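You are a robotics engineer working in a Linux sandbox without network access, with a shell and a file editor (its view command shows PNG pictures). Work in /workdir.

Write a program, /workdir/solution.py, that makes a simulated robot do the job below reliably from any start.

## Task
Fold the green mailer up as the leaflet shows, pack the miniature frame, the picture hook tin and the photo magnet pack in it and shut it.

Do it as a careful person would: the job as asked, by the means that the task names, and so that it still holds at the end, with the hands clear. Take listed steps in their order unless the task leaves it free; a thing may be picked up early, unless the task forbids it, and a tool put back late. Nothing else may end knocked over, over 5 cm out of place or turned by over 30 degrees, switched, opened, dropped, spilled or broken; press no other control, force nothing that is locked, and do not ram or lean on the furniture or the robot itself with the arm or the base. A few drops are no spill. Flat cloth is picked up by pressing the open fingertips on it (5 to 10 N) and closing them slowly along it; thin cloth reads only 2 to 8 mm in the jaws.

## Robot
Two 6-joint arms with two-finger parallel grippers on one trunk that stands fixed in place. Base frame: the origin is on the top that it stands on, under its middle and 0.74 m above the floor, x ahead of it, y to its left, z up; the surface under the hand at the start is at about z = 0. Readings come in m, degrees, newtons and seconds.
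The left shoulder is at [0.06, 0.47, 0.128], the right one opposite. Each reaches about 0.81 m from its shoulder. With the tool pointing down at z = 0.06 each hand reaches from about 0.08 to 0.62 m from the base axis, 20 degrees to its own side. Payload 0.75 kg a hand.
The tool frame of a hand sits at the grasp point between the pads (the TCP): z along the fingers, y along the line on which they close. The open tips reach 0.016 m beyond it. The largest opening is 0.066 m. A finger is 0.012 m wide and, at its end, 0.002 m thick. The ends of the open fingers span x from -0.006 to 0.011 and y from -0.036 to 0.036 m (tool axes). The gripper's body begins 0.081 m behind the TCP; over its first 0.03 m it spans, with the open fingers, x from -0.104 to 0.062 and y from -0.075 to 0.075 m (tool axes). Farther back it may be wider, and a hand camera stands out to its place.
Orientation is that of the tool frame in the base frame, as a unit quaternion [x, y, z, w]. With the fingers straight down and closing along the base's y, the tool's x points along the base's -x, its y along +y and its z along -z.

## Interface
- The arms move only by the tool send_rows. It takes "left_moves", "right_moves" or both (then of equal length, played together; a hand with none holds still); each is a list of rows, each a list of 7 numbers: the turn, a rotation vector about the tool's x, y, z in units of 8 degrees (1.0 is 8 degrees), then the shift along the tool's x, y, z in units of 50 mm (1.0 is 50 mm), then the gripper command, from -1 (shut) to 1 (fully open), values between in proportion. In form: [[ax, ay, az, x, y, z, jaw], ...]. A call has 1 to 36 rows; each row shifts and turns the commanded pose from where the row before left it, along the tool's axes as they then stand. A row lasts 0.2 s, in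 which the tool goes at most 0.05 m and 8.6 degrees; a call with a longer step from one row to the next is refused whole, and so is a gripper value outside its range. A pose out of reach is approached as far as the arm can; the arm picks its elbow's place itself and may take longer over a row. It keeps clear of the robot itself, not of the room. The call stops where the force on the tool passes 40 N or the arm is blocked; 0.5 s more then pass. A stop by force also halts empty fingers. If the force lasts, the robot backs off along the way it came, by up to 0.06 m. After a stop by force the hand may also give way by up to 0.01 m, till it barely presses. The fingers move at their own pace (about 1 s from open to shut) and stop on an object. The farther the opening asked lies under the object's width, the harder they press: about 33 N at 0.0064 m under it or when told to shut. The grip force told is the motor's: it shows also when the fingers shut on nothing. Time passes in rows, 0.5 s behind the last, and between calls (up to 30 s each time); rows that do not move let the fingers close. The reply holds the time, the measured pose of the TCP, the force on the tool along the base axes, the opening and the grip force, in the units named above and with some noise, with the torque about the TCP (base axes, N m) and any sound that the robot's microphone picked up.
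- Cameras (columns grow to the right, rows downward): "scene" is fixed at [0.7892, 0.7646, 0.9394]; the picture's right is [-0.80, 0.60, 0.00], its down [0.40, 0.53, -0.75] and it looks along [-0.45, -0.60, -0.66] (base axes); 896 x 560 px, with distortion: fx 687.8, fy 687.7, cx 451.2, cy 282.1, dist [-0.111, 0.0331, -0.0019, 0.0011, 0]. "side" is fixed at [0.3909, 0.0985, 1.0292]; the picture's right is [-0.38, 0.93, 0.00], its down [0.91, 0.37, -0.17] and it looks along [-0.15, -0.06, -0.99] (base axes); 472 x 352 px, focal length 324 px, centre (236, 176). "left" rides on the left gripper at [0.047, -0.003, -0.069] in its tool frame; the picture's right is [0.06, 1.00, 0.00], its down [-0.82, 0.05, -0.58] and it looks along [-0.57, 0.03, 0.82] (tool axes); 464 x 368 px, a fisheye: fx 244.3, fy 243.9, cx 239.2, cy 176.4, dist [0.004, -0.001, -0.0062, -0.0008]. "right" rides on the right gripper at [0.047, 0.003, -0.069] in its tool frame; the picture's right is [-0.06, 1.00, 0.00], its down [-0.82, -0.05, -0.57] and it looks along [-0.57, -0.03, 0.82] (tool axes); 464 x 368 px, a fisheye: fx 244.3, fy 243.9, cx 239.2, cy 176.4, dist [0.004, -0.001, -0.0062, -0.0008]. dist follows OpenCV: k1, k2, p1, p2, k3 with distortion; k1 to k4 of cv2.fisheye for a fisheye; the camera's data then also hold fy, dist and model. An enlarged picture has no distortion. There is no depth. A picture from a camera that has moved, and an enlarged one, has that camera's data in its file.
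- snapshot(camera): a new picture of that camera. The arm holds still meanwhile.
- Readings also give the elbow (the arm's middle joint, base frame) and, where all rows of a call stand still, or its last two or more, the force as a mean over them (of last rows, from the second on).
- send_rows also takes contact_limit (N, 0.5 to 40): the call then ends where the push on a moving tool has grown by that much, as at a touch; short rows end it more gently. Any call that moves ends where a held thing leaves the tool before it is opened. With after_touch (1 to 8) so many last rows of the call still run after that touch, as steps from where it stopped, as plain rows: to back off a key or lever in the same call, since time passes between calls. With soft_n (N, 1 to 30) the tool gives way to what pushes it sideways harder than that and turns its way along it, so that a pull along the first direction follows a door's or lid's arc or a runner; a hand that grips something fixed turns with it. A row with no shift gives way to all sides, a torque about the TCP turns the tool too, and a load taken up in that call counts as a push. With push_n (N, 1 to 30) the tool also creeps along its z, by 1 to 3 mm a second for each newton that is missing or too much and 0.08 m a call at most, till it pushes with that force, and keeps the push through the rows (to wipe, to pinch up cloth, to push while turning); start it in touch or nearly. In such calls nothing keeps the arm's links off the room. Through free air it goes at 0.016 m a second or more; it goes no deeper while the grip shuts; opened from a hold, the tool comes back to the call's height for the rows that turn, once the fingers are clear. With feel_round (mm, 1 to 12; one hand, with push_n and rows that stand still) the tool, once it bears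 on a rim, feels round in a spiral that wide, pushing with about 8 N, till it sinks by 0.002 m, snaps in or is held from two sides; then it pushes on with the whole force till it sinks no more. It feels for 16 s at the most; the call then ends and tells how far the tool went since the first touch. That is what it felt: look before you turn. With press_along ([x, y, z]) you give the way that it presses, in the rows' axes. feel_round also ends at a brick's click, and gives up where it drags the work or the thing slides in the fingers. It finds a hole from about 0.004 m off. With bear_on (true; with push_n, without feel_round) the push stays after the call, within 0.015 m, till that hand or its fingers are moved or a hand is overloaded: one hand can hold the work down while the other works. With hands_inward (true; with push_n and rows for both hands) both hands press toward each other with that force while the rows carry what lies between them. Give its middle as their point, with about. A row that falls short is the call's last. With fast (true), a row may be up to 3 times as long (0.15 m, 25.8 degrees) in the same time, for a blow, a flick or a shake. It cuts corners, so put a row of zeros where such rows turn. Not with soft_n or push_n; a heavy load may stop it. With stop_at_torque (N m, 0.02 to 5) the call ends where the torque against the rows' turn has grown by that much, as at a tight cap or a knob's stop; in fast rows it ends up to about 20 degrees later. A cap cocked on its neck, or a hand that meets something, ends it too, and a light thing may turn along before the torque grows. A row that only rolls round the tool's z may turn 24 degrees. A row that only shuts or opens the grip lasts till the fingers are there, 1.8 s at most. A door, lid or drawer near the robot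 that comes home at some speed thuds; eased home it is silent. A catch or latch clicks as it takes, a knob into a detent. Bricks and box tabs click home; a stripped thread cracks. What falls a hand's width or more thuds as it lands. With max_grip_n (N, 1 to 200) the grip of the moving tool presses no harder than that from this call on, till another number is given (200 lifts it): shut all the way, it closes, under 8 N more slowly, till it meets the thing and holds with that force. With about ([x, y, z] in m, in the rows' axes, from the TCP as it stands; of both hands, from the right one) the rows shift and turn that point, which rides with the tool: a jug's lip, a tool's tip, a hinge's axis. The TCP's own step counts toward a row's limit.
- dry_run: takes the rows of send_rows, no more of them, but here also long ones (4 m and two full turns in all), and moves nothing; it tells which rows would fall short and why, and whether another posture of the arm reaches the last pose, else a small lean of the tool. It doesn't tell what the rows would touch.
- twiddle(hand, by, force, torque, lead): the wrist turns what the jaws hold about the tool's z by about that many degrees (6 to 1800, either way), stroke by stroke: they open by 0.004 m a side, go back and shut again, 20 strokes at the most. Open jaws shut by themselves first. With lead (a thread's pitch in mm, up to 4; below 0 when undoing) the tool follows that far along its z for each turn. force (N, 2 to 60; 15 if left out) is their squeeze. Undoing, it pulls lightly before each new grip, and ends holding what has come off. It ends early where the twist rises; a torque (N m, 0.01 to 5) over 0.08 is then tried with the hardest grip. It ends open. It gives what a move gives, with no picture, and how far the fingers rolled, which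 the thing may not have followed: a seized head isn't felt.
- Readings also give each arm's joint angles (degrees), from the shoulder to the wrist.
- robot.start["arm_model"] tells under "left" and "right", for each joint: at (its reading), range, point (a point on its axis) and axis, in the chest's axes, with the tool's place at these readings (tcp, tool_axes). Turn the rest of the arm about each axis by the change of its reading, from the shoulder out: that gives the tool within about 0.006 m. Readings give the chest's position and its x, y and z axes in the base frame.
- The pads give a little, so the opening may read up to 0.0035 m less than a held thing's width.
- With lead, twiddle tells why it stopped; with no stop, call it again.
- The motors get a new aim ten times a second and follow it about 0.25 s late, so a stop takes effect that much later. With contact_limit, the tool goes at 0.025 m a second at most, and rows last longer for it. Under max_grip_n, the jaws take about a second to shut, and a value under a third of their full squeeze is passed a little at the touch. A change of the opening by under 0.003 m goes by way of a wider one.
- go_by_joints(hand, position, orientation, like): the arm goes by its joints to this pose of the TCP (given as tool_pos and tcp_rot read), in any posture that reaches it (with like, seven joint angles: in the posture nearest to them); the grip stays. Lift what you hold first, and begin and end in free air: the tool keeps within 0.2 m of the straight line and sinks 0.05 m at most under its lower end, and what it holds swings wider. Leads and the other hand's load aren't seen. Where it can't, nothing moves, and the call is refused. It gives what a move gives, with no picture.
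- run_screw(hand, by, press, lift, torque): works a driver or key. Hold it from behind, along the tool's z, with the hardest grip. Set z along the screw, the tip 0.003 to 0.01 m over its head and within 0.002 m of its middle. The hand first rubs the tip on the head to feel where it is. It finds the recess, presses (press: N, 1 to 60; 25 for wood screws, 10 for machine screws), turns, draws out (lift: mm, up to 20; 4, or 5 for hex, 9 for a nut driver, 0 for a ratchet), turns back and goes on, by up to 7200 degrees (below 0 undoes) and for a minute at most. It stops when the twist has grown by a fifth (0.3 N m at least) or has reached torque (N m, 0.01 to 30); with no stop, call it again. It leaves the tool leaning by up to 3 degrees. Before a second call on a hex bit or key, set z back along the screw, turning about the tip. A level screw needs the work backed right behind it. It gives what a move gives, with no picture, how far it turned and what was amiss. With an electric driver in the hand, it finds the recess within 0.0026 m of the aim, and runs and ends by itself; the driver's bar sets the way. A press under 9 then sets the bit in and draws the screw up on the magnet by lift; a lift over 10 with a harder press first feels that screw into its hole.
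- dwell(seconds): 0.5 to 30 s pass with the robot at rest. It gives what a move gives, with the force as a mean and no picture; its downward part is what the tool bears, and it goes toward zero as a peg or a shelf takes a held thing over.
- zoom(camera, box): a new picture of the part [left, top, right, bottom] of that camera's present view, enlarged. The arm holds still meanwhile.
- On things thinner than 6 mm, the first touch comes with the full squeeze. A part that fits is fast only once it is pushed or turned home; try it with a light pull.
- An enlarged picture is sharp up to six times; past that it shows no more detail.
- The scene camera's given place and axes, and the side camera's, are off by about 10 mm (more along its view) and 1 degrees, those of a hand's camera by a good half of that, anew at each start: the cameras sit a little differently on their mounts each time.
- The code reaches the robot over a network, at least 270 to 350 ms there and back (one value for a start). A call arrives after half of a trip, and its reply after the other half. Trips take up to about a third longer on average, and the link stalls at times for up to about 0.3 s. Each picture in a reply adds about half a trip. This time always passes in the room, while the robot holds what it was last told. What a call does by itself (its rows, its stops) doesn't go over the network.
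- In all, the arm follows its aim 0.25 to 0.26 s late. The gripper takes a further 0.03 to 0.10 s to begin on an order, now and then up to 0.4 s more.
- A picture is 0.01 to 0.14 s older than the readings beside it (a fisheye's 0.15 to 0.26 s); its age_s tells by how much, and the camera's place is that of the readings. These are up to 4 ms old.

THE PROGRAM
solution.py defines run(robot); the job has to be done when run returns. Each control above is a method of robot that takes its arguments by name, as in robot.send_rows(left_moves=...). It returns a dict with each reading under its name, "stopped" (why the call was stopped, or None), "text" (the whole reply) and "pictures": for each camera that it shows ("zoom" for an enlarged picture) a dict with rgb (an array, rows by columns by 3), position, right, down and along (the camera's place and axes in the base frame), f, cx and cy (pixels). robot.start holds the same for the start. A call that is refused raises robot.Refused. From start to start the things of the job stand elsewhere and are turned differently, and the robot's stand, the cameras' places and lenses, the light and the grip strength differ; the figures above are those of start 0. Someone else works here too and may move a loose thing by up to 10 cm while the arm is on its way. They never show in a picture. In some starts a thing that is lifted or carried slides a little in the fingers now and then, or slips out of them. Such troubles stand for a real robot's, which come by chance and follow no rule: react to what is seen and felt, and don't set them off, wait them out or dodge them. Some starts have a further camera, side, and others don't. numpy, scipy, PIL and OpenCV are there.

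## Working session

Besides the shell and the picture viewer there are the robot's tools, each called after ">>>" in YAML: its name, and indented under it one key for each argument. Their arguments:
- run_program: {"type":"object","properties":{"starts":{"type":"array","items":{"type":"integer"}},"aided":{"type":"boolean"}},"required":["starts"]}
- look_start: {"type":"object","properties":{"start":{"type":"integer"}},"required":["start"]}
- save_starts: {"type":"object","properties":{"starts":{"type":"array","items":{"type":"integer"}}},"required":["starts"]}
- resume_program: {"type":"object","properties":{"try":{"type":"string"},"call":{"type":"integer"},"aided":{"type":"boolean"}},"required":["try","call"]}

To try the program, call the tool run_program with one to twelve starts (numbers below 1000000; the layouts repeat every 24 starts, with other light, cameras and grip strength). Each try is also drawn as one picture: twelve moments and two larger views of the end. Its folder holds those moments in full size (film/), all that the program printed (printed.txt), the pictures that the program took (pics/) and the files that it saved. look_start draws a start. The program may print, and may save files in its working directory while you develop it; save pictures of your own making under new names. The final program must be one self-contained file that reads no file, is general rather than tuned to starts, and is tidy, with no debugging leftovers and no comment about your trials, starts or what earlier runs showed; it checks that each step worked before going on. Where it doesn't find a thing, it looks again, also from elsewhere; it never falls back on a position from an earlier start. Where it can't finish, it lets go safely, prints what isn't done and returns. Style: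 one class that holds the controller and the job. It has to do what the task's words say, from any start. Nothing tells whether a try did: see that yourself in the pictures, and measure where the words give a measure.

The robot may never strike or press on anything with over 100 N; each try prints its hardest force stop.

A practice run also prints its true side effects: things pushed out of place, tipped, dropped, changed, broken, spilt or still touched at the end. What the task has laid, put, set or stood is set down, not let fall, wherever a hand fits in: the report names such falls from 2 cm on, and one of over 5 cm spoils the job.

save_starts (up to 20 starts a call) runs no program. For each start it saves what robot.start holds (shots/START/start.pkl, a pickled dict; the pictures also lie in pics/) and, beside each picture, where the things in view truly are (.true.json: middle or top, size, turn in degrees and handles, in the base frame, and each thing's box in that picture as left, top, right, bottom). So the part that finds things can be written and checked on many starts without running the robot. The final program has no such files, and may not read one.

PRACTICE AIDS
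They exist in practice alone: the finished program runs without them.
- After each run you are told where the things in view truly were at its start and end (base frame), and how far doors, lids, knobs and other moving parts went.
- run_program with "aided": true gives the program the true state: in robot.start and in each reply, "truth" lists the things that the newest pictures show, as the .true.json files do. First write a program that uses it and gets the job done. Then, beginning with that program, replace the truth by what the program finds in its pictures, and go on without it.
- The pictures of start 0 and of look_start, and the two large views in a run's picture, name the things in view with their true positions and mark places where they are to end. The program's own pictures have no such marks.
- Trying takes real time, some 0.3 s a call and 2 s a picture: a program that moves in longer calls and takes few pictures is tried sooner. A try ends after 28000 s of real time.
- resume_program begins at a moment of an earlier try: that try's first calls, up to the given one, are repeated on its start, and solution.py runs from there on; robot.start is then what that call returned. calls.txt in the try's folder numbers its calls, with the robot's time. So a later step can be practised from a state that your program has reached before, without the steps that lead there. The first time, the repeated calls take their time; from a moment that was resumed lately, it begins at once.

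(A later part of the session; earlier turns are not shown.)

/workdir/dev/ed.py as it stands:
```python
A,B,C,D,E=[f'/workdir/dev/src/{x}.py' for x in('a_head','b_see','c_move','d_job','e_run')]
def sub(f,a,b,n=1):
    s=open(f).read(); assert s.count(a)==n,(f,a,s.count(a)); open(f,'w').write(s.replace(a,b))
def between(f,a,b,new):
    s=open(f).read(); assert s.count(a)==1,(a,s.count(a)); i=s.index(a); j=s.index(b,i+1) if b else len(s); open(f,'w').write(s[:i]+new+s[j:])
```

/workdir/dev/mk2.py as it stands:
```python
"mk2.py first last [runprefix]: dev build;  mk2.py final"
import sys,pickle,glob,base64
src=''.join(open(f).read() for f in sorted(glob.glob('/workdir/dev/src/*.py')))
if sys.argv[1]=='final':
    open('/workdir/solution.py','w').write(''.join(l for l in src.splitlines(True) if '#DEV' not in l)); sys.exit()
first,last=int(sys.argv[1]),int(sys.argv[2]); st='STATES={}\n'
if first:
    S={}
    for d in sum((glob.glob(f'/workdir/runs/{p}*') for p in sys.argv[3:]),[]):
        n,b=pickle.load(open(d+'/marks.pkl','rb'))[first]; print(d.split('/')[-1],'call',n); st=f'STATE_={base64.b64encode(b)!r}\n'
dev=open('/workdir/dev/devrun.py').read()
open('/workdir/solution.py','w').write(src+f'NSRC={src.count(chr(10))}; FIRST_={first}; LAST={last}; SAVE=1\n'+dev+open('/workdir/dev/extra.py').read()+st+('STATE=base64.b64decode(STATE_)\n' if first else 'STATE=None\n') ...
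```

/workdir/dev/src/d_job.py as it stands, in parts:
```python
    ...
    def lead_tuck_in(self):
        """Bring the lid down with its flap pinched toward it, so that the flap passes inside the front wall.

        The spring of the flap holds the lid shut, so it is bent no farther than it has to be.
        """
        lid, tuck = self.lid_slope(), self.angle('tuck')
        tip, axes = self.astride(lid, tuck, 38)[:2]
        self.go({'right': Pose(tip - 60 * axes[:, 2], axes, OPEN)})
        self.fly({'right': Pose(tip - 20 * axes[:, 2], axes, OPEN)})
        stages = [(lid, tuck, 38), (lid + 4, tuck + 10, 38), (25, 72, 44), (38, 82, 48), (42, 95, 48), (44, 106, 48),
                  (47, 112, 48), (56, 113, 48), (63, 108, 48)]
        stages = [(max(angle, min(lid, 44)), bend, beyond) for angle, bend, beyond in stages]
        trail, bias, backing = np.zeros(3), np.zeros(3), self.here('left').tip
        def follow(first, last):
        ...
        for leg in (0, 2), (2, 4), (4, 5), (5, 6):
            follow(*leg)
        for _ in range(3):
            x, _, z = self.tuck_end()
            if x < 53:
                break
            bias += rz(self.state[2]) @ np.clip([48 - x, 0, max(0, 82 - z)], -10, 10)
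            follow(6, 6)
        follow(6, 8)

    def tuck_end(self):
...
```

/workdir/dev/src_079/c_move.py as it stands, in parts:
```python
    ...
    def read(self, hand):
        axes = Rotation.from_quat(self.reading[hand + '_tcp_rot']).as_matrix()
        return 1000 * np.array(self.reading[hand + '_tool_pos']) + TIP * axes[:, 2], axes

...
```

```bash
cd /workdir; cat > /tmp/e.py <<'EOF'
exec(open('/workdir/dev/ed.py').read())
sub(D,"""        follow(6, 8)
""","""        bias[2] = 0
        follow(6, 7)
        bias /= 2
        follow(7, 8)
""")
sub(D,"""        The spring of the flap holds the lid shut, so it is bent no farther than it has to be.
""","""        The spring of the flap holds the lid shut, so it is bent no farther than it has to be: `trail` makes up for
        the soft arm, and `bias` draws the flap's end in if it is seen over the wall or outside it.
""")
EOF
python3 /tmp/e.py; python3 dev/mk2.py 0 13; sed -n 60,100p dev/mock2.py | cut -c1-250; time python3 dev/mock2.py 0 21 14 2>&1 | tail -30 | cut -c1-200
```

```text
        t=s.robot.T.get(n) or s.robot.T['picture hook tin']; k=1-2*s.mirrored; return np.array([t['centre'][0]*1000,k*t['centre'][1]*1000,k*t['yaw']])
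for st in [int(a) for a in sys.argv[1:]] or range(24):
    M=Mock(st); s=P(M)
    try:
        for n,f in s.steps(): f()
        s.expect({'lid':52,'tuck':52}); s.shut(); s.clear_hands()
        if len(sys.argv)>1: print(st,'ok',M.n,'calls',s.nl,'looks',round(M.t),'s')
    except Exception as e: print(st,'FAIL',repr(e)[:150],[f'{f.name}:{f.lineno}' for f in traceback.extract_tb(e.__traceback__)[1:]])
for k,v in SEEN.items(): print(*k,len(v),' '.join(sorted(v,key=lambda x:int(x.split(':')[1]))[:5]))
0 ok 373 calls 67 looks 810 s
21 ok 399 calls 74 looks 856 s
14 ok 380 calls 67 looks 824 s
fold_in:1843 raise_back:1253 l q5 2 14:13 0:14
roll_side:1463 let_go:1473 r hands 2 0:11 14:11
fold_ears:1386 fold_in:1843 fold_ear:1310 r rmin 1 0:174
fold_ears:1386 fold_in:1843 fold_ear:1316 r rmin 1 0:173
fold_wings:1699 fold_in:1843 fold_wing:1681 l rmin 1 0:174
fold_wings:1699 fold_in:1843 fold_wing:1687 l rmin 3 0:152 14:156 21:163
fold_wings:1699 fold_in:1843 fold_wing:1688 l rmin 2 0:167 14:170
fold_wings:1699 fold_in:1843 fold_wing:1687 r rmin 3 21:156 0:159 14:163
fold_wings:1699 fold_in:1843 fold_wing:1688 r rmin 2 21:170 0:174
survey:988 r leaflet 2 21:29 21:32
fold_in:1843 crease_front:1158 turn_round:1036 r leaflet 1 21:33
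fold_in:1843 raise_back:1253 r q5 1 21:14
fold_in:1843 raise_front:1271 l self 1 21:65
fold_in:1843 raise_front:1289 rise:949 l self 1 21:63
fold_ears:1386 fold_in:1843 fold_ear:1316 r leaflet 1 21:25
fold_ears:1386 fold_in:1843 fold_ear:1317 r leaflet 1 21:32
fold_in:1843 raise_back:1243 r rmin 1 14:168
real	0m21.482s
user	0m20.968s
sys	0m0.180s
```

>>> run_program:
  starts: [45,24,25,28,30,32,34,35,36,37,39,40]
  aided: true

```text
start 45: the program ran to its end; ended at 1066 s after 629 calls; force stops 2, the hardest at 41 N; side effects: none; picture: runs/080_start45/film.png
truly, at the start (base frame, m): green mailer middle [0.137, 0.066, 0.002], turned -99.0 degrees; miniature frame middle [0.321, -0.49, 0.013], turned 18.0 degrees; green mailer inside top [0.141, 0.065, 0.003], turned -99.0 degrees; picture hook tin middle [0.294, -0.409, 0.013], turned 18.0 degrees; photo magnet pack middle [0.267, -0.329, 0.013], turned 18.0 degrees; gift tray middle [0.294, -0.409, 0.006], turned 18.0 degrees; green mailer left inner wall middle [0.169, 0.269, 0.002], turned to 0.0 degrees (shut 90.0, open 0.0); green mailer left lid wing middle [0.333, 0.144, 0.002], turned to 0.0 degrees (shut 90.0, open 0.0); green mailer left wall top middle [0.163, 0.231, 0.002], turned to 0.0 degrees (shut 90.0, open 0.0); green mailer left back ear middle [0.244, 0.165, 0.002], turned to 0.0 degrees (shut 90.0, open 0.0); green mailer right inner wall middle [0.105, -0.138, 0.002], turned to 0.0 degrees (shut 90.0, open 0.0); green mailer left outer wall middle [0.157, 0.193, 0.002], turned to -0.0 degrees (shut 90.0, open 0.0); green mailer right lid wing middle [0.3, -0.07, 0.002], turned to 0.0 degrees (shut 90.0, open 0.0); green mailer right wall top middle [0.111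, -0.1, 0.002], turned to 0.0 degrees (shut 90.0, open 0.0); green mailer right back ear middle [0.208, -0.062, 0.002], turned to 0.0 degrees (shut 90.0, open 0.0)
truly, at the end (base frame, m): green mailer middle [0.283, -0.018, 0.002], turned 85.0 degrees; miniature frame middle [0.278, -0.015, 0.011], turned -4.0 degrees; green mailer inside top [0.279, -0.017, 0.003], turned 85.0 degrees; picture hook tin middle [0.279, -0.017, 0.027], turned 17.0 degrees; photo magnet pack middle [0.277, -0.018, 0.043], turned -4.0 degrees; gift tray middle [0.294, -0.41, 0.006], turned 18.0 degrees; green mailer left wall top middle [0.276, -0.108, 0.073], turned to 81.9 degrees (shut 90.0, open 0.0); green mailer left outer wall middle [0.276, -0.111, 0.037], turned to 89.7 degrees (shut 90.0, open 0.0); green mailer left front ear middle [0.308, -0.11, 0.036], turned to 89.5 degrees (shut 90.0, open 0.0); green mailer left inner wall middle [0.276, -0.104, 0.039], turned to 97.5 degrees (shut 90.0, open 0.0); green mailer left back ear middle [0.245, -0.105, 0.035], turned to 89.5 degrees (shut 90.0, open 0.0); green mailer left lid wing middle [0.275, -0.099, 0.044], turned to 91.3 degrees (shut 90.0, open 0.0); green mailer right wall top middle [0.291, 0.072, 0.073], turned to 82.4 degrees (shut 90.0, open 0.0); green mailer right outer wall middle [0.291, 0.075, 0.037], turned to 89.7 degrees (shut 90.0, open 0.0); green mailer right back ear middle [0.26, 0.075, 0.035], turned to 89.5 degrees (shut 90.0, open 0.0); green mailer right inner wall middle [0.29, 0.068, 0.038], turned to 97.0 degrees (shut 90.0, open 0.0)
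truly, parts that move: green mailer left inner wall turns from 90 (shut) to 0 (open) degrees: 0 at the start, -1.1 to 109.4 on the way, 97.5 at the end; green mailer left lid wing turns from 90 (shut) to 0 (open) degrees: 0 at the start, -18.7 to 172 on the way, 91.3 at the end; green mailer left wall top turns from 90 (shut) to 0 (open) degrees: 0 at the start, -0.1 to 98 on the way, 81.9 at the end; green mailer left back ear turns from 90 (shut) to 0 (open) degrees: 0 at the start, -58.1 to 172 on the way, 89.5 at the end; green mailer right inner wall turns from 90 (shut) to 0 (open) degrees: 0 at the start, 0 to 108.9 on the way, 97 at the end; green mailer left outer wall turns from 90 (shut) to 0 (open) degrees: -0 at the start, -0 to 90.4 on the way, 89.7 at the end; green mailer right lid wing turns from 90 (shut) to 0 (open) degrees: 0 at the start, -0.8 to 172 on the way, 91.5 at the end; green mailer right wall top turns from 90 (shut) to 0 (open) degrees: 0 at the start, -0.3 to 99.3 on the way, 82.4 at the end

start 24: the program ran to its end; ended at 939 s after 556 calls; force stops 0; side effects: none; picture: runs/080_start24/film.png
truly, at the start (base frame, m): green mailer middle [0.234, -0.135, 0.002], turned 114.0 degrees; miniature frame middle [0.125, 0.318, 0.013], turned -114.0 degrees; green mailer inside top [0.231, -0.136, 0.003], turned 114.0 degrees; picture hook tin middle [0.203, 0.284, 0.013], turned -114.0 degrees; photo magnet pack middle [0.28, 0.25, 0.013], turned -114.0 degrees; green mailer right front ear middle [0.269, 0.008, 0.002], turned to -0.0 degrees (shut 90.0, open 0.0); green mailer front wall middle [0.318, -0.097, 0.002], turned to 0.0 degrees (shut 90.0, open 0.0); green mailer right outer wall middle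 [0.181, -0.017, 0.002], turned to -0.0 degrees (shut 90.0, open 0.0); green mailer right wall top middle [0.165, 0.018, 0.002], turned to 0.0 degrees (shut 90.0, open 0.0); green mailer right inner wall middle [0.149, 0.053, 0.002], turned to 0.0 degrees (shut 90.0, open 0.0); green mailer left front ear middle [0.365, -0.202, 0.002], turned to -0.0 degrees (shut 90.0, open 0.0); green mailer right back ear middle [0.104, -0.067, 0.002], turned to 0.0 degrees (shut 90.0, open 0.0); green mailer back wall middle [0.151, -0.173, 0.002], turned to -0.0 degrees (shut 90.0, open 0.0); green mailer left outer wall middle [0.288, -0.252, 0.002], turned to -0.0 degrees (shut 90.0, open 0.0); gift tray middle [0.203, 0.284, 0.006], turned -114.0 degrees; green mailer left wall top middle [0.304, -0.288, 0.002], turned to 0.0 degrees (shut 90.0, open 0.0)
truly, at the end (base frame, m): green mailer middle [0.275, 0.018, 0.002], turned 90.0 degrees; miniature frame middle [0.265, 0.017, 0.011], turned 0.0 degrees; green mailer inside top [0.271, 0.018, 0.003], turned 90.0 degrees; picture hook tin middle [0.267, 0.022, 0.027], turned -63.0 degrees; photo magnet pack middle [0.266, 0.021, 0.043], turned 179.0 degrees; gift tray middle [0.202, 0.284, 0.006], turned -114.0 degrees; green mailer right wall top middle [0.275, 0.108, 0.073], turned to 82.5 degrees (shut 90.0, open 0.0); green mailer right outer wall middle [0.275, 0.111, 0.037], turned to 89.7 degrees (shut 90.0, open 0.0); green mailer right back ear middle [0.244, 0.108, 0.035], turned to 89.5 degrees (shut 90.0, open 0.0); green mailer right front ear middle [0.307, 0.108, 0.036], turned to 89.5 degrees (shut 90.0, open 0.0); green mailer right inner wall middle [0.275, 0.104, 0.038], turned to 96.8 degrees (shut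 90.0, open 0.0); green mailer right lid wing middle [0.273, 0.099, 0.044], turned to 90.8 degrees (shut 90.0, open 0.0); green mailer left wall top middle [0.275, -0.073, 0.073], turned to 83.0 degrees (shut 90.0, open 0.0); green mailer left outer wall middle [0.275, -0.076, 0.037], turned to 89.7 degrees (shut 90.0, open 0.0); green mailer left back ear middle [0.244, -0.073, 0.035], turned to 89.5 degrees (shut 90.0, open 0.0); green mailer left front ear middle [0.307, -0.073, 0.036], turned to 89.5 degrees (shut 90.0, open 0.0)
truly, parts that move: green mailer right front ear turns from 90 (shut) to 0 (open) degrees: -0 at the start, -23.4 to 172 on the way, 89.5 at the end; green mailer front wall turns from 90 (shut) to 0 (open) degrees: 0 at the start, 0 to 146.9 on the way, 88.4 at the end; green mailer right outer wall turns from 90 (shut) to 0 (open) degrees: -0 at the start, -0 to 90.4 on the way, 89.7 at the end; green mailer right wall top turns from 90 (shut) to 0 (open) degrees: 0 at the start, -0.1 to 97.4 on the way, 82.5 at the end; green mailer right inner wall turns from 90 (shut) to 0 (open) degrees: 0 at the start, 0 to 110.3 on the way, 96.8 at the end; green mailer left front ear turns from 90 (shut) to 0 (open) degrees: -0 at the start, -23.4 to 172 on the way, 89.5 at the end; green mailer right back ear turns from 90 (shut) to 0 (open) degrees: 0 at the start, -60.5 to 172 on the way, 89.5 at the end; green mailer back wall turns from 90 (shut) to 0 (open) degrees: -0 at the start, -0 to 158.2 on the way, 91.1 at the end

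start 25: the program ran to its end; ended at 928 s after 541 calls; force stops 0; side effects: none; picture: runs/080_start25/film.png
truly, at the start (base frame, m): green mailer middle [0.278, -0.039, 0.002], turned 104.0 degrees; miniature frame middle [0.026, 0.316, 0.013], turned -87.0 degrees; green mailer inside top [0.274, -0.04, 0.003], turned 104.0 degrees; picture hook tin middle [0.11, 0.32, 0.013], turned -87.0 degrees; photo magnet pack middle [0.195, 0.323, 0.013], turned -87.0 degrees; green mailer front wall middle [0.367, -0.017, 0.002], turned to 0.0 degrees (shut 90.0, open 0.0); green mailer right outer wall middle [0.247, 0.086, 0.002], turned to -0.0 degrees (shut 90.0, open 0.0); green mailer right front ear middle [0.338, 0.094, 0.002], turned to -0.0 degrees (shut 90.0, open 0.0); green mailer right wall top middle [0.238, 0.124, 0.002], turned to 0.0 degrees (shut 90.0, open 0.0); green mailer back wall middle [0.188, -0.061, 0.002], turned to -0.0 degrees (shut 90.0, open 0.0); green mailer right back ear middle [0.162, 0.051, 0.002], turned to 0.0 degrees (shut 90.0, open 0.0); green mailer right inner wall middle [0.229, 0.161, 0.002], turned to 0.0 degrees (shut 90.0, open 0.0); green mailer left front ear middle [0.393, -0.129, 0.002], turned to -0.0 degrees (shut 90.0, open 0.0); green mailer left outer wall middle [0.309, -0.164, 0.002], turned to -0.0 degrees (shut 90.0, open 0.0); green mailer left back ear middle [0.217, -0.173, 0.002], turned to 0.0 degrees (shut 90.0, open 0.0); green mailer lid middle [0.101, -0.083, 0.002], turned to -0.0 degrees (shut 90.0, open 0.0)
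truly, at the end (base frame, m): green mailer middle [0.266, 0.026, 0.002], turned 93.0 degrees; miniature frame middle [0.26, 0.024, 0.011], turned 4.0 degrees; picture hook tin middle [0.259, 0.024, 0.027], turned -17.0 degrees; photo magnet pack middle [0.259, 0.024, 0.043], turned 3.0 degrees; gift tray middle [0.11, 0.32, 0.006], turned -87.0 degrees; green mailer right wall top middle [0.262, 0.116, 0.073], turned to 84.3 degrees (shut 90.0, open 0.0); green mailer right outer wall middle [0.262, 0.119, 0.037], turned to 89.6 degrees (shut 90.0, open 0.0); green mailer right front ear middle [0.298, 0.117, 0.038], turned to 89.9 degrees (shut 90.0, open 0.0); green mailer right inner wall middle [0.263, 0.112, 0.038], turned to 95.1 degrees (shut 90.0, open 0.0); green mailer right back ear middle [0.232, 0.114, 0.035], turned to 89.5 degrees (shut 90.0, open 0.0); green mailer right lid wing middle [0.261, 0.107, 0.044], turned to 91.5 degrees (shut 90.0, open 0.0); green mailer left wall top middle [0.27, -0.064, 0.073], turned to 82.8 degrees (shut 90.0, open 0.0); green mailer left outer wall middle [0.271, -0.068, 0.037], turned to 89.6 degrees (shut 90.0, open 0.0); green mailer left back ear middle [0.24, -0.066, 0.035], turned to 89.5 degrees (shut 90.0, open 0.0); green mailer left inner wall middle [0.27, -0.061, 0.038], turned to 96.6 degrees (shut 90.0, open 0.0); green mailer left front ear middle [0.306, -0.063, 0.038], turned to 89.8 degrees (shut 90.0, open 0.0)
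truly, parts that move: green mailer front wall turns from 90 (shut) to 0 (open) degrees: 0 at the start, 0 to 148.2 on the way, 83.1 at the end; green mailer right outer wall turns from 90 (shut) to 0 (open) degrees: -0 at the start, -0 to 90.4 on the way, 89.6 at the end; green mailer right front ear turns from 90 (shut) to 0 (open) degrees: -0 at the start, -27.1 to 172 on the way, 89.9 at the end; green mailer right wall top turns from 90 (shut) to 0 (open) degrees: 0 at the start, 0 to 98.9 on the way, 84.3 at the end; green mailer back wall turns from 90 (shut) to 0 (open) degrees: -0 at the start, -0 to 158.5 on the way, 91.1 at the end; green mailer right back ear turns from 90 (shut) to 0 (open) degrees: 0 at the start, -61.2 to 172 on the way, 89.5 at the end; green mailer right inner wall turns from 90 (shut) to 0 (open) degrees: 0 at the start, 0 to 108.8 on the way, 95.1 at the end; green mailer left front ear turns from 90 (shut) to 0 (open) degrees: -0 at the start, -27.1 to 172 on the way, 89.8 at the end

start 28: the program ran to its end; ended at 929 s after 547 calls; force stops 0; side effects: none; picture: runs/080_start28/film.png
truly, at the start (base frame, m): green mailer middle [0.32, -0.036, 0.002], turned 77.0 degrees; miniature frame middle [0.004, 0.314, 0.013], turned -93.0 degrees; green mailer inside top [0.316, -0.035, 0.003], turned 77.0 degrees; picture hook tin middle [0.089, 0.31, 0.013], turned -93.0 degrees; photo magnet pack middle [0.174, 0.306, 0.013], turned -93.0 degrees; green mailer back wall middle [0.23, -0.015, 0.002], turned to -0.0 degrees (shut 90.0, open 0.0); green mailer right back ear middle [0.257, 0.097, 0.002], turned to 0.0 degrees (shut 90.0, open 0.0); green mailer right outer wall middle [0.348,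 0.09, 0.002], turned to -0.0 degrees (shut 90.0, open 0.0); green mailer front wall middle [0.409, -0.056, 0.002], turned to 0.0 degrees (shut 90.0, open 0.0); green mailer right wall top middle [0.357, 0.128, 0.002], turned to 0.0 degrees (shut 90.0, open 0.0); green mailer lid middle [0.142, 0.005, 0.002], turned to -0.0 degrees (shut 90.0, open 0.0); green mailer right front ear middle [0.434, 0.057, 0.002], turned to -0.0 degrees (shut 90.0, open 0.0); green mailer left back ear middle [0.206, -0.128, 0.002], turned to 0.0 degrees (shut 90.0, open 0.0); green mailer left outer wall middle [0.291, -0.161, 0.002], turned to -0.0 degrees (shut 90.0, open 0.0); green mailer right lid wing middle [0.166, 0.11, 0.002], turned to 0.0 degrees (shut 90.0, open 0.0); green mailer right inner wall middle [0.366, 0.165, 0.002], turned to 0.0 degrees (shut 90.0, open 0.0)
truly, at the end (base frame, m): green mailer middle [0.28, 0.015, 0.002], turned 91.0 degrees; miniature frame middle [0.273, 0.013, 0.011], turned 0.0 degrees; green mailer inside top [0.276, 0.014, 0.003], turned 91.0 degrees; picture hook tin middle [0.274, 0.012, 0.027], turned -10.0 degrees; photo magnet pack middle [0.274, 0.012, 0.043], turned 1.0 degrees; gift tray middle [0.089, 0.31, 0.006], turned -93.0 degrees; green mailer right wall top middle [0.278, 0.105, 0.073], turned to 83.8 degrees (shut 90.0, open 0.0); green mailer right outer wall middle [0.278, 0.108, 0.037], turned to 89.6 degrees (shut 90.0, open 0.0); green mailer right front ear middle [0.314, 0.105, 0.038], turned to 89.9 degrees (shut 90.0, open 0.0); green mailer right back ear middle [0.248, 0.104, 0.035], turned to 89.5 degrees (shut 90.0, open 0.0); green mailer right inner wall middle [0.278, 0.101, 0.038], turned to 95.5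 degrees (shut 90.0, open 0.0); green mailer right lid wing middle [0.277, 0.096, 0.044], turned to 91.1 degrees (shut 90.0, open 0.0); green mailer left wall top middle [0.282, -0.076, 0.073], turned to 82.8 degrees (shut 90.0, open 0.0); green mailer left outer wall middle [0.282, -0.079, 0.037], turned to 89.6 degrees (shut 90.0, open 0.0); green mailer left back ear middle [0.251, -0.076, 0.035], turned to 89.5 degrees (shut 90.0, open 0.0); green mailer left front ear middle [0.317, -0.075, 0.038], turned to 89.8 degrees (shut 90.0, open 0.0)
truly, parts that move: green mailer back wall turns from 90 (shut) to 0 (open) degrees: -0 at the start, -0 to 158.2 on the way, 91.1 at the end; green mailer right back ear turns from 90 (shut) to 0 (open) degrees: 0 at the start, -60.4 to 172 on the way, 89.5 at the end; green mailer right outer wall turns from 90 (shut) to 0 (open) degrees: -0 at the start, -0 to 90.4 on the way, 89.6 at the end; green mailer front wall turns from 90 (shut) to 0 (open) degrees: 0 at the start, 0 to 147.5 on the way, 83.1 at the end; green mailer right wall top turns from 90 (shut) to 0 (open) degrees: 0 at the start, 0 to 98.5 on the way, 83.8 at the end; green mailer lid turns from 90 (shut) to 0 (open) degrees: -0 at the start, -1.8 to 91.4 on the way, 91.3 at the end; green mailer right front ear turns from 90 (shut) to 0 (open) degrees: -0 at the start, -25 to 172 on the way, 89.9 at the end; green mailer left back ear turns from 90 (shut) to 0 (open) degrees: 0 at the start, -65 to 172 on the way, 89.5 at the end

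start 30: the program ran to its end; ended at 969 s after 550 calls; force stops 1, the hardest at 43 N; side effects: none; picture: runs/080_start30/film.png
truly, at the start (base frame, m): green mailer middle [0.29, -0.061, 0.002], turned 69.0 degrees; miniature frame middle [0.225, 0.256, 0.013], turned -23.0 degrees; green mailer inside top [0.286, -0.059, 0.003], turned 69.0 degrees; picture hook tin middle [0.258, 0.335, 0.013], turned -23.0 degrees; photo magnet pack middle [0.291, 0.413, 0.013], turned -23.0 degrees; gift tray middle [0.258, 0.335, 0.006], turned -23.0 degrees; green mailer left front ear middle [0.334, -0.2, 0.002], turned to -0.0 degrees (shut 90.0, open 0.0); green mailer left inner wall middle [0.216, -0.253, 0.002], turned to 0.0 degrees (shut 90.0, open 0.0); green mailer left wall top middle [0.23, -0.217, 0.002], turned to 0.0 degrees (shut 90.0, open 0.0); green mailer left outer wall middle [0.244, -0.181, 0.002], turned to -0.0 degrees (shut 90.0, open 0.0); green mailer right inner wall middle [0.363, 0.132, 0.002], turned to 0.0 degrees (shut 90.0, open 0.0); green mailer front wall middle [0.376, -0.093, 0.002], turned to 0.0 degrees (shut 90.0, open 0.0); green mailer right wall top middle [0.35, 0.096, 0.002], turned to 0.0 degrees (shut 90.0, open 0.0)
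truly, at the end (base frame, m): green mailer middle [0.281, 0.016, 0.002], turned 93.0 degrees; miniature frame middle [0.274, 0.014, 0.011], turned 2.0 degrees; green mailer inside top [0.277, 0.016, 0.003], turned 93.0 degrees; picture hook tin middle [0.275, 0.018, 0.027], turned 13.0 degrees; photo magnet pack middle [0.274, 0.016, 0.043], turned 2.0 degrees; gift tray middle [0.258, 0.335, 0.006], turned -23.0 degrees; green mailer right wall top middle [0.277, 0.106, 0.073], turned to 83.1 degrees (shut 90.0, open 0.0); green mailer right outer wall middle [0.277, 0.11, 0.037], turned to 89.7 degrees (shut 90.0, open 0.0); green mailer right front ear middle [0.31, 0.108, 0.037], turned to 89.5 degrees (shut 90.0, open 0.0); green mailer right inner wall middle [0.277, 0.102, 0.038], turned to 96.2 degrees (shut 90.0, open 0.0); green mailer right back ear middle [0.246, 0.105, 0.035], turned to 89.5 degrees (shut 90.0, open 0.0); green mailer right lid wing middle [0.275, 0.096, 0.044], turned to 93.3 degrees (shut 90.0, open 0.0); green mailer left wall top middle [0.285, -0.074, 0.073], turned to 82.2 degrees (shut 90.0, open 0.0); green mailer left outer wall middle [0.285, -0.077, 0.037], turned to 89.7 degrees (shut 90.0, open 0.0); green mailer left back ear middle [0.254, -0.075, 0.035], turned to 89.5 degrees (shut 90.0, open 0.0); green mailer left inner wall middle [0.285, -0.07, 0.039], turned to 97.2 degrees (shut 90.0, open 0.0)
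truly, parts that move: green mailer left front ear turns from 90 (shut) to 0 (open) degrees: -0 at the start, -25.5 to 172 on the way, 89.5 at the end; green mailer left inner wall turns from 90 (shut) to 0 (open) degrees: 0 at the start, 0 to 109.1 on the way, 97.2 at the end; green mailer left wall top turns from 90 (shut) to 0 (open) degrees: 0 at the start, -0.6 to 97.8 on the way, 82.2 at the end; green mailer left outer wall turns from 90 (shut) to 0 (open) degrees: -0 at the start, -0.9 to 90.4 on the way, 89.7 at the end; green mailer right inner wall turns from 90 (shut) to 0 (open) degrees: 0 at the start, -0.2 to 109.7 on the way, 96.2 at the end; green mailer front wall turns from 90 (shut) to 0 (open) degrees: 0 at the start, 0 to 147.6 on the way, 86.6 at the end; green mailer right wall top turns from 90 (shut) to 0 (open) degrees: 0 at the start, -0.3 to 97.8 on the way, 83.1 at the end; green mailer left back ear turns from 90 (shut) to 0 (open) degrees: 0 at the start, -63.6 to 172 on the way, 89.5 at the end

start 32: the program ran to its end; ended at 974 s after 544 calls; force stops 0; side effects: none; picture: runs/080_start32/film.png
truly, at the start (base frame, m): green mailer middle [0.185, -0.067, 0.002], turned 82.0 degrees; miniature frame middle [0.247, 0.312, 0.013], turned 92.0 degrees; green mailer inside top [0.181, -0.067, 0.003], turned 82.0 degrees; picture hook tin middle [0.162, 0.31, 0.013], turned 92.0 degrees; photo magnet pack middle [0.077, 0.308, 0.013], turned 92.0 degrees; gift tray middle [0.162, 0.31, 0.006], turned 92.0 degrees; green mailer left front ear middle [0.259, -0.194, 0.002], turned to -0.0 degrees (shut 90.0, open 0.0); green mailer left inner wall middle [0.156, -0.271, 0.002], turned to 0.0 degrees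 (shut 90.0, open 0.0); green mailer left wall top middle [0.162, -0.233, 0.002], turned to 0.0 degrees (shut 90.0, open 0.0); green mailer left outer wall middle [0.167, -0.195, 0.002], turned to -0.0 degrees (shut 90.0, open 0.0); green mailer right inner wall middle [0.215, 0.137, 0.002], turned to 0.0 degrees (shut 90.0, open 0.0); green mailer right wall top middle [0.209, 0.099, 0.002], turned to 0.0 degrees (shut 90.0, open 0.0)
truly, at the end (base frame, m): green mailer middle [0.286, 0.017, 0.002], turned 93.0 degrees; miniature frame middle [0.283, 0.012, 0.011], turned -178.0 degrees; green mailer inside top [0.282, 0.017, 0.003], turned 93.0 degrees; picture hook tin middle [0.28, 0.018, 0.026], turned 151.0 degrees; photo magnet pack middle [0.281, 0.013, 0.041], turned -178.0 degrees; gift tray middle [0.162, 0.31, 0.006], turned 92.0 degrees; green mailer right wall top middle [0.282, 0.107, 0.073], turned to 83.1 degrees (shut 90.0, open 0.0); green mailer right outer wall middle [0.281, 0.11, 0.037], turned to 89.7 degrees (shut 90.0, open 0.0); green mailer right front ear middle [0.313, 0.109, 0.036], turned to 89.5 degrees (shut 90.0, open 0.0); green mailer right back ear middle [0.251, 0.105, 0.035], turned to 89.5 degrees (shut 90.0, open 0.0); green mailer right inner wall middle [0.282, 0.103, 0.038], turned to 96.3 degrees (shut 90.0, open 0.0); green mailer right lid wing middle [0.28, 0.098, 0.044], turned to 91.6 degrees (shut 90.0, open 0.0); green mailer left wall top middle [0.291, -0.073, 0.073], turned to 82.0 degrees (shut 90.0, open 0.0); green mailer left outer wall middle [0.292, -0.076, 0.037], turned to 89.7 degrees (shut 90.0, open 0.0); green mailer left back ear middle [0.261, -0.075, 0.035], turned to 89.5 degrees (shut 90.0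, open 0.0); green mailer left inner wall middle [0.291, -0.069, 0.039], turned to 97.3 degrees (shut 90.0, open 0.0)
truly, parts that move: green mailer left front ear turns from 90 (shut) to 0 (open) degrees: -0 at the start, -27.8 to 172 on the way, 89.5 at the end; green mailer left inner wall turns from 90 (shut) to 0 (open) degrees: 0 at the start, 0 to 109.8 on the way, 97.3 at the end; green mailer left wall top turns from 90 (shut) to 0 (open) degrees: 0 at the start, -0.3 to 98.1 on the way, 82 at the end; green mailer left outer wall turns from 90 (shut) to 0 (open) degrees: -0 at the start, -0 to 90.4 on the way, 89.7 at the end; green mailer right inner wall turns from 90 (shut) to 0 (open) degrees: 0 at the start, -2 to 109.2 on the way, 96.3 at the end; green mailer right wall top turns from 90 (shut) to 0 (open) degrees: 0 at the start, 0 to 98.8 on the way, 83.1 at the end; green mailer left back ear turns from 90 (shut) to 0 (open) degrees: 0 at the start, -64.5 to 172 on the way, 89.5 at the end; green mailer front wall turns from 90 (shut) to 0 (open) degrees: 0 at the start, 0 to 148.8 on the way, 89.2 at the end

start 34: the program ran to its end; ended at 951 s after 565 calls; force stops 0; side effects: none; picture: runs/080_start34/film.png
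truly, at the start (base frame, m): green mailer middle [0.249, -0.027, 0.002], turned 60.0 degrees; miniature frame middle [0.193, 0.323, 0.013], turned 110.0 degrees; green mailer inside top [0.246, -0.025, 0.003], turned 60.0 degrees; picture hook tin middle [0.113, 0.295, 0.013], turned 110.0 degrees; photo magnet pack middle [0.033, 0.266, 0.013], turned 110.0 degrees; gift tray middle [0.113, 0.295, 0.006], turned 110.0 degrees; green mailer left front ear middle [0.271, -0.172, 0.002], turned to -0.0 degrees (shut 90.0, open 0.0); green mailer right inner wall middle [0.351, 0.152, 0.002], turned to 0.0 degrees (shut 90.0, open 0.0); green mailer left inner wall middle [0.148, -0.206, 0.002], turned to 0.0 degrees (shut 90.0, open 0.0); green mailer right wall top middle [0.332, 0.119, 0.002], turned to 0.0 degrees (shut 90.0, open 0.0); green mailer left wall top middle [0.167, -0.173, 0.002], turned to 0.0 degrees (shut 90.0, open 0.0); green mailer right lid wing middle [0.144, 0.157, 0.002], turned to 0.0 degrees (shut 90.0, open 0.0); green mailer right back ear middle [0.227, 0.118, 0.002], turned to 0.0 degrees (shut 90.0, open 0.0); green mailer left outer wall middle [0.186, -0.139, 0.002], turned to -0.0 degrees (shut 90.0, open 0.0)
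truly, at the end (base frame, m): green mailer middle [0.283, 0.021, 0.002], turned 93.0 degrees; miniature frame middle [0.273, 0.019, 0.011], turned -177.0 degrees; green mailer inside top [0.279, 0.021, 0.003], turned 93.0 degrees; picture hook tin middle [0.275, 0.02, 0.027], turned -173.0 degrees; photo magnet pack middle [0.271, 0.02, 0.043], turned -176.0 degrees; gift tray middle [0.113, 0.295, 0.006], turned 110.0 degrees; green mailer right wall top middle [0.279, 0.111, 0.073], turned to 83.3 degrees (shut 90.0, open 0.0); green mailer right outer wall middle [0.279, 0.114, 0.037], turned to 89.6 degrees (shut 90.0, open 0.0); green mailer right front ear middle [0.314, 0.112, 0.038], turned to 89.8 degrees (shut 90.0, open 0.0); green mailer right inner wall middle [0.279, 0.107, 0.038], turned to 96.1 degrees (shut 90.0, open 0.0); green mailer right back ear middle [0.248, 0.109, 0.035], turned to 89.5 degrees (shut 90.0, open 0.0); green mailer right lid wing middle [0.278, 0.102, 0.044], turned to 91.4 degrees (shut 90.0, open 0.0); green mailer left wall top middle [0.287, -0.069, 0.073], turned to 82.7 degrees (shut 90.0, open 0.0); green mailer left outer wall middle [0.288, -0.073, 0.037], turned to 89.7 degrees (shut 90.0, open 0.0); green mailer left back ear middle [0.257, -0.071, 0.035], turned to 89.5 degrees (shut 90.0, open 0.0); green mailer left inner wall middle [0.287, -0.066, 0.038], turned to 96.7 degrees (shut 90.0, open 0.0)
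truly, parts that move: green mailer left front ear turns from 90 (shut) to 0 (open) degrees: -0 at the start, -26.5 to 172 on the way, 89.8 at the end; green mailer right inner wall turns from 90 (shut) to 0 (open) degrees: 0 at the start, 0 to 109.9 on the way, 96.1 at the end; green mailer left inner wall turns from 90 (shut) to 0 (open) degrees: 0 at the start, 0 to 110.2 on the way, 96.7 at the end; green mailer right wall top turns from 90 (shut) to 0 (open) degrees: 0 at the start, 0 to 97.9 on the way, 83.3 at the end; green mailer left wall top turns from 90 (shut) to 0 (open) degrees: 0 at the start, -0.5 to 98.4 on the way, 82.7 at the end; green mailer right lid wing turns from 90 (shut) to 0 (open) degrees: 0 at the start, -17.6 to 172 on the way, 91.4 at the end; green mailer right back ear turns from 90 (shut) to 0 (open) degrees: 0 at the start, -58 to 172 on the way, 89.5 at the end; green mailer left outer wall turns from 90 (shut) to 0 (open) degrees: -0 at the start, -0.1 to 90.4 on the way, 89.7 at the end

start 35: the program ran to its end; ended at 1072 s after 630 calls; force stops 1, the hardest at 40 N; side effects: none; picture: runs/080_start35/film.png
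truly, at the start (base frame, m): green mailer middle [0.241, -0.129, 0.002], turned 116.0 degrees; miniature frame middle [0.336, 0.328, 0.013], turned 103.0 degrees; green mailer inside top [0.237, -0.131, 0.003], turned 116.0 degrees; picture hook tin middle [0.253, 0.308, 0.013], turned 103.0 degrees; photo magnet pack middle [0.17, 0.289, 0.013], turned 103.0 degrees; green mailer right front ear middle [0.272, 0.014, 0.002], turned to -0.0 degrees (shut 90.0, open 0.0); green mailer front wall middle [0.323, -0.089, 0.002], turned to 0.0 degrees (shut 90.0, open 0.0); green mailer right outer wall middle [0.185, -0.013, 0.002], turned to -0.0 degrees (shut 90.0, open 0.0); green mailer right wall top middle [0.168, 0.022, 0.002], turned to 0.0 degrees (shut 90.0, open 0.0); green mailer right inner wall middle [0.151, 0.056, 0.002], turned to 0.0 degrees (shut 90.0, open 0.0); gift tray middle [0.253, 0.308, 0.006], turned 103.0 degrees; green mailer right back ear middle [0.109, -0.065, 0.002], turned to 0.0 degrees (shut 90.0, open 0.0); green mailer left front ear middle [0.373, -0.193, 0.002], turned to -0.0 degrees (shut 90.0, open 0.0); green mailer back wall middle [0.158, -0.169, 0.002], turned to -0.0 degrees (shut 90.0, open 0.0); green mailer left outer wall middle [0.297, -0.245, 0.002], turned to -0.0 degrees (shut 90.0, open 0.0); green mailer right lid wing middle [0.03, -0.111, 0.002], turned to 0.0 degrees (shut 90.0, open 0.0)
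truly, at the end (base frame, m): green mailer middle [0.28, 0.023, 0.002], turned 91.0 degrees; miniature frame middle [0.274, 0.022, 0.011], turned 180.0 degrees; picture hook tin middle [0.275, 0.023, 0.027], turned 145.0 degrees; photo magnet pack middle [0.271, 0.022, 0.043], turned -169.0 degrees; gift tray middle [0.253, 0.308, 0.006], turned 103.0 degrees; green mailer right wall top middle [0.279, 0.114, 0.073], turned to 83.5 degrees (shut 90.0, open 0.0); green mailer right outer wall middle [0.279, 0.117, 0.037], turned to 89.6 degrees (shut 90.0, open 0.0); green mailer right front ear middle [0.315, 0.114, 0.038], turned to 89.9 degrees (shut 90.0, open 0.0); green mailer right inner wall middle [0.279, 0.11, 0.038], turned to 95.9 degrees (shut 90.0, open 0.0); green mailer right lid wing middle [0.278, 0.105, 0.044], turned to 91.1 degrees (shut 90.0, open 0.0); green mailer left wall top middle [0.281, -0.067, 0.073], turned to 83.0 degrees (shut 90.0, open 0.0); green mailer left outer wall middle [0.281, -0.07, 0.037], turned to 89.7 degrees (shut 90.0, open 0.0); green mailer left back ear middle [0.25, -0.067, 0.035], turned to 89.5 degrees (shut 90.0, open 0.0); green mailer left inner wall middle [0.281, -0.063, 0.038], turned to 96.3 degrees (shut 90.0, open 0.0); green mailer left front ear middle [0.316, -0.066, 0.038], turned to 89.9 degrees (shut 90.0, open 0.0); green mailer left lid wing middle [0.279, -0.058, 0.044], turned to 91.2 degrees (shut 90.0, open 0.0)
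truly, parts that move: green mailer right front ear turns from 90 (shut) to 0 (open) degrees: -0 at the start, -28 to 172 on the way, 89.9 at the end; green mailer front wall turns from 90 (shut) to 0 (open) degrees: 0 at the start, 0 to 148.8 on the way, 83.1 at the end; green mailer right outer wall turns from 90 (shut) to 0 (open) degrees: -0 at the start, -0.3 to 90.4 on the way, 89.6 at the end; green mailer right wall top turns from 90 (shut) to 0 (open) degrees: 0 at the start, -0.3 to 99 on the way, 83.5 at the end; green mailer right inner wall turns from 90 (shut) to 0 (open) degrees: 0 at the start, -0.2 to 109.9 on the way, 95.9 at the end; green mailer right back ear turns from 90 (shut) to 0 (open) degrees: 0 at the start, -58 to 172 on the way, 89.5 at the end; green mailer left front ear turns from 90 (shut) to 0 (open) degrees: -0 at the start, -28 to 172 on the way, 89.9 at the end; green mailer back wall turns from 90 (shut) to 0 (open) degrees: -0 at the start, -0 to 157.4 on the way, 91.1 at the end

start 36: the program ran to its end; ended at 996 s after 586 calls; force stops 1, the hardest at 40 N; side effects: none; picture: runs/080_start36/film.png
truly, at the start (base frame, m): green mailer middle [0.245, -0.146, 0.002], turned 67.0 degrees; miniature frame middle [0.222, 0.281, 0.013], turned -45.0 degrees; green mailer inside top [0.242, -0.144, 0.003], turned 67.0 degrees; picture hook tin middle [0.282, 0.342, 0.013], turned -45.0 degrees; photo magnet pack middle [0.342, 0.402, 0.013], turned -45.0 degrees; green mailer right wall top middle [0.312, 0.008, 0.002], turned to 0.0 degrees (shut 90.0, open 0.0); green mailer right outer wall middle [0.296, -0.027, 0.002], turned to -0.0 degrees (shut 90.0, open 0.0); green mailer right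 inner wall middle [0.327, 0.044, 0.002], turned to 0.0 degrees (shut 90.0, open 0.0); green mailer right back ear middle [0.208, -0.004, 0.002], turned to 0.0 degrees (shut 90.0, open 0.0); green mailer right front ear middle [0.374, -0.076, 0.002], turned to -0.0 degrees (shut 90.0, open 0.0); green mailer right lid wing middle [0.121, 0.026, 0.002], turned to 0.0 degrees (shut 90.0, open 0.0); green mailer back wall middle [0.161, -0.109, 0.002], turned to -0.0 degrees (shut 90.0, open 0.0); gift tray middle [0.282, 0.342, 0.006], turned -45.0 degrees; green mailer front wall middle [0.33, -0.182, 0.002], turned to 0.0 degrees (shut 90.0, open 0.0); green mailer lid middle [0.078, -0.074, 0.002], turned to -0.0 degrees (shut 90.0, open 0.0); green mailer left back ear middle [0.117, -0.216, 0.002], turned to 0.0 degrees (shut 90.0, open 0.0)
truly, at the end (base frame, m): green mailer middle [0.272, 0.014, 0.002], turned 89.0 degrees; miniature frame middle [0.264, 0.014, 0.011], turned -2.0 degrees; picture hook tin middle [0.265, 0.013, 0.027], turned -17.0 degrees; photo magnet pack middle [0.262, 0.014, 0.043], turned -2.0 degrees; gift tray middle [0.282, 0.342, 0.006], turned -45.0 degrees; green mailer right wall top middle [0.273, 0.104, 0.073], turned to 82.0 degrees (shut 90.0, open 0.0); green mailer right outer wall middle [0.273, 0.107, 0.037], turned to 89.7 degrees (shut 90.0, open 0.0); green mailer right back ear middle [0.242, 0.104, 0.035], turned to 89.5 degrees (shut 90.0, open 0.0); green mailer right front ear middle [0.308, 0.103, 0.038], turned to 89.5 degrees (shut 90.0, open 0.0); green mailer right inner wall middle [0.273, 0.1, 0.039], turned to 97.3 degrees (shut 90.0, open 0.0); green mailer right lid wing middle [0.271, 0.095, 0.044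], turned to 91.3 degrees (shut 90.0, open 0.0); green mailer left wall top middle [0.271, -0.077, 0.073], turned to 82.9 degrees (shut 90.0, open 0.0); green mailer left outer wall middle [0.271, -0.08, 0.037], turned to 89.6 degrees (shut 90.0, open 0.0); green mailer left front ear middle [0.306, -0.077, 0.038], turned to 89.7 degrees (shut 90.0, open 0.0); green mailer left back ear middle [0.24, -0.076, 0.035], turned to 89.5 degrees (shut 90.0, open 0.0); green mailer left inner wall middle [0.271, -0.073, 0.038], turned to 96.5 degrees (shut 90.0, open 0.0)
truly, parts that move: green mailer right wall top turns from 90 (shut) to 0 (open) degrees: 0 at the start, 0 to 97.7 on the way, 82 at the end; green mailer right outer wall turns from 90 (shut) to 0 (open) degrees: -0 at the start, -0 to 90.4 on the way, 89.7 at the end; green mailer right inner wall turns from 90 (shut) to 0 (open) degrees: 0 at the start, 0 to 110.2 on the way, 97.3 at the end; green mailer right back ear turns from 90 (shut) to 0 (open) degrees: 0 at the start, -59 to 172 on the way, 89.5 at the end; green mailer right front ear turns from 90 (shut) to 0 (open) degrees: -0 at the start, -26.1 to 172 on the way, 89.5 at the end; green mailer right lid wing turns from 90 (shut) to 0 (open) degrees: 0 at the start, -20.9 to 172 on the way, 91.3 at the end; green mailer back wall turns from 90 (shut) to 0 (open) degrees: -0 at the start, -0 to 157.6 on the way, 91.1 at the end; green mailer front wall turns from 90 (shut) to 0 (open) degrees: 0 at the start, 0 to 147.8 on the way, 83.2 at the end

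start 37: the program ran to its end; ended at 942 s after 560 calls; force stops 0; side effects: none; picture: runs/080_start37/film.png
truly, at the start (base frame, m): green mailer middle [0.301, -0.123, 0.002], turned 93.0 degrees; miniature frame middle [0.207, 0.389, 0.013], turned -144.0 degrees; green mailer inside top [0.297, -0.123, 0.003], turned 93.0 degrees; picture hook tin middle [0.257, 0.321, 0.013], turned -144.0 degrees; photo magnet pack middle [0.307, 0.252, 0.013], turned -144.0 degrees; green mailer right front ear middle [0.386, -0.004, 0.002], turned to -0.0 degrees (shut 90.0, open 0.0); green mailer right outer wall middle [0.295, 0.006, 0.002], turned to -0.0 degrees (shut 90.0, open 0.0); green mailer front wall middle [0.393, -0.119, 0.002], turned to 0.0 degrees (shut 90.0, open 0.0); green mailer right wall top middle [0.293, 0.044, 0.002], turned to 0.0 degrees (shut 90.0, open 0.0); green mailer right inner wall middle [0.292, 0.083, 0.002], turned to 0.0 degrees (shut 90.0, open 0.0); green mailer right back ear middle [0.205, -0.012, 0.002], turned to 0.0 degrees (shut 90.0, open 0.0); green mailer back wall middle [0.209, -0.127, 0.002], turned to -0.0 degrees (shut 90.0, open 0.0); green mailer left front ear middle [0.397, -0.234, 0.002], turned to -0.0 degrees (shut 90.0, open 0.0); green mailer left outer wall middle [0.307, -0.252, 0.002], turned to -0.0 degrees (shut 90.0, open 0.0); green mailer right lid wing middle [0.114, -0.023, 0.002], turned to 0.0 degrees (shut 90.0, open 0.0); green mailer left back ear middle [0.216, -0.242, 0.002], turned to 0.0 degrees (shut 90.0, open 0.0)
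truly, at the end (base frame, m): green mailer middle [0.284, 0.015, 0.002], turned 91.0 degrees; miniature frame middle [0.276, 0.013, 0.011], turned -178.0 degrees; picture hook tin middle [0.277, 0.012, 0.027], turned -106.0 degrees; photo magnet pack middle [0.276, 0.012, 0.043], turned -180.0 degrees; gift tray middle [0.257, 0.321, 0.006], turned -144.0 degrees; green mailer right wall top middle [0.283, 0.105, 0.073], turned to 83.2 degrees (shut 90.0, open 0.0); green mailer right outer wall middle [0.283, 0.109, 0.037], turned to 89.6 degrees (shut 90.0, open 0.0); green mailer right front ear middle [0.319, 0.105, 0.038], turned to 89.8 degrees (shut 90.0, open 0.0); green mailer right inner wall middle [0.283, 0.101, 0.038], turned to 96.2 degrees (shut 90.0, open 0.0); green mailer right lid wing middle [0.282, 0.097, 0.044], turned to 90.7 degrees (shut 90.0, open 0.0); green mailer left wall top middle [0.285, -0.075, 0.073], turned to 82.6 degrees (shut 90.0, open 0.0); green mailer left outer wall middle [0.285, -0.078, 0.037], turned to 89.7 degrees (shut 90.0, open 0.0); green mailer left back ear middle [0.254, -0.075, 0.035], turned to 89.5 degrees (shut 90.0, open 0.0); green mailer left inner wall middle [0.285, -0.071, 0.038], turned to 96.7 degrees (shut 90.0, open 0.0); green mailer left front ear middle [0.321, -0.075, 0.038], turned to 89.8 degrees (shut 90.0, open 0.0); green mailer left lid wing middle [0.283, -0.066, 0.044], turned to 91.3 degrees (shut 90.0, open 0.0)
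truly, parts that move: green mailer right front ear turns from 90 (shut) to 0 (open) degrees: -0 at the start, -25.3 to 172 on the way, 89.8 at the end; green mailer right outer wall turns from 90 (shut) to 0 (open) degrees: -0 at the start, -0 to 90.4 on the way, 89.6 at the end; green mailer front wall turns from 90 (shut) to 0 (open) degrees: 0 at the start, 0 to 147.6 on the way, 83.1 at the end; green mailer right wall top turns from 90 (shut) to 0 (open) degrees: 0 at the start, 0 to 97.9 on the way, 83.2 at the end; green mailer right inner wall turns from 90 (shut) to 0 (open) degrees: 0 at the start, -0.9 to 109 on the way, 96.2 at the end; green mailer right back ear turns from 90 (shut) to 0 (open) degrees: 0 at the start, -61.6 to 172 on the way, 89.5 at the end; green mailer back wall turns from 90 (shut) to 0 (open) degrees: -0 at the start, -0 to 158.6 on the way, 91.1 at the end; green mailer left front ear turns from 90 (shut) to 0 (open) degrees: -0 at the start, -25.3 to 172 on the way, 89.8 at the end

start 39: the program ran to its end; ended at 951 s after 564 calls; force stops 0; side effects: none; picture: runs/080_start39/film.png
truly, at the start (base frame, m): green mailer middle [0.266, -0.094, 0.002], turned 63.0 degrees; miniature frame middle [0.263, 0.465, 0.013], turned 180.0 degrees; green mailer inside top [0.262, -0.092, 0.003], turned 63.0 degrees; picture hook tin middle [0.262, 0.38, 0.013], turned 180.0 degrees; photo magnet pack middle [0.262, 0.295, 0.013], turned 180.0 degrees; gift tray middle [0.262, 0.38, 0.006], turned 180.0 degrees; green mailer left front ear middle [0.293, -0.238, 0.002], turned to -0.0 degrees (shut 90.0, open 0.0); green mailer left inner wall middle [0.171, -0.277, 0.002], turned to 0.0 degrees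 (shut 90.0, open 0.0); green mailer left wall top middle [0.188, -0.243, 0.002], turned to 0.0 degrees (shut 90.0, open 0.0); green mailer left outer wall middle [0.206, -0.209, 0.002], turned to -0.0 degrees (shut 90.0, open 0.0); green mailer front wall middle [0.347, -0.137, 0.002], turned to 0.0 degrees (shut 90.0, open 0.0); green mailer right inner wall middle [0.361, 0.089, 0.002], turned to 0.0 degrees (shut 90.0, open 0.0); green mailer right wall top middle [0.343, 0.055, 0.002], turned to 0.0 degrees (shut 90.0, open 0.0); green mailer right lid wing middle [0.154, 0.086, 0.002], turned to 0.0 degrees (shut 90.0, open 0.0); green mailer right back ear middle [0.238, 0.05, 0.002], turned to 0.0 degrees (shut 90.0, open 0.0)
truly, at the end (base frame, m): green mailer middle [0.268, 0.016, 0.002], turned 92.0 degrees; miniature frame middle [0.261, 0.015, 0.011], turned -177.0 degrees; green mailer inside top [0.264, 0.016, 0.003], turned 92.0 degrees; picture hook tin middle [0.26, 0.013, 0.027], turned -155.0 degrees; photo magnet pack middle [0.26, 0.016, 0.043], turned -177.0 degrees; gift tray middle [0.262, 0.38, 0.006], turned 180.0 degrees; green mailer right wall top middle [0.264, 0.106, 0.073], turned to 84.0 degrees (shut 90.0, open 0.0); green mailer right outer wall middle [0.264, 0.109, 0.037], turned to 89.6 degrees (shut 90.0, open 0.0); green mailer right front ear middle [0.297, 0.107, 0.037], turned to 89.5 degrees (shut 90.0, open 0.0); green mailer right inner wall middle [0.265, 0.102, 0.038], turned to 95.4 degrees (shut 90.0, open 0.0); green mailer right back ear middle [0.234, 0.105, 0.035], turned to 89.5 degrees (shut 90.0, open 0.0); green mailer right lid wing middle [0.263, 0.097, 0.044], turned to 91.4 degrees (shut 90.0, open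 0.0); green mailer left wall top middle [0.272, -0.074, 0.073], turned to 83.0 degrees (shut 90.0, open 0.0); green mailer left outer wall middle [0.272, -0.078, 0.037], turned to 89.7 degrees (shut 90.0, open 0.0); green mailer left back ear middle [0.241, -0.076, 0.035], turned to 89.5 degrees (shut 90.0, open 0.0); green mailer left inner wall middle [0.271, -0.071, 0.038], turned to 96.4 degrees (shut 90.0, open 0.0)
truly, parts that move: green mailer left front ear turns from 90 (shut) to 0 (open) degrees: -0 at the start, -25.2 to 172 on the way, 89.5 at the end; green mailer left inner wall turns from 90 (shut) to 0 (open) degrees: 0 at the start, 0 to 109.4 on the way, 96.4 at the end; green mailer left wall top turns from 90 (shut) to 0 (open) degrees: 0 at the start, -0.3 to 98 on the way, 83 at the end; green mailer left outer wall turns from 90 (shut) to 0 (open) degrees: -0 at the start, -0.7 to 90.4 on the way, 89.7 at the end; green mailer front wall turns from 90 (shut) to 0 (open) degrees: 0 at the start, 0 to 147.5 on the way, 87.8 at the end; green mailer right inner wall turns from 90 (shut) to 0 (open) degrees: 0 at the start, -2.7 to 108.6 on the way, 95.4 at the end; green mailer right wall top turns from 90 (shut) to 0 (open) degrees: 0 at the start, 0 to 98.8 on the way, 84 at the end; green mailer right lid wing turns from 90 (shut) to 0 (open) degrees: 0 at the start, -19.1 to 172 on the way, 91.4 at the end

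start 40: the program ran to its end; ended at 950 s after 542 calls; force stops 0; side effects: none; picture: runs/080_start40/film.png
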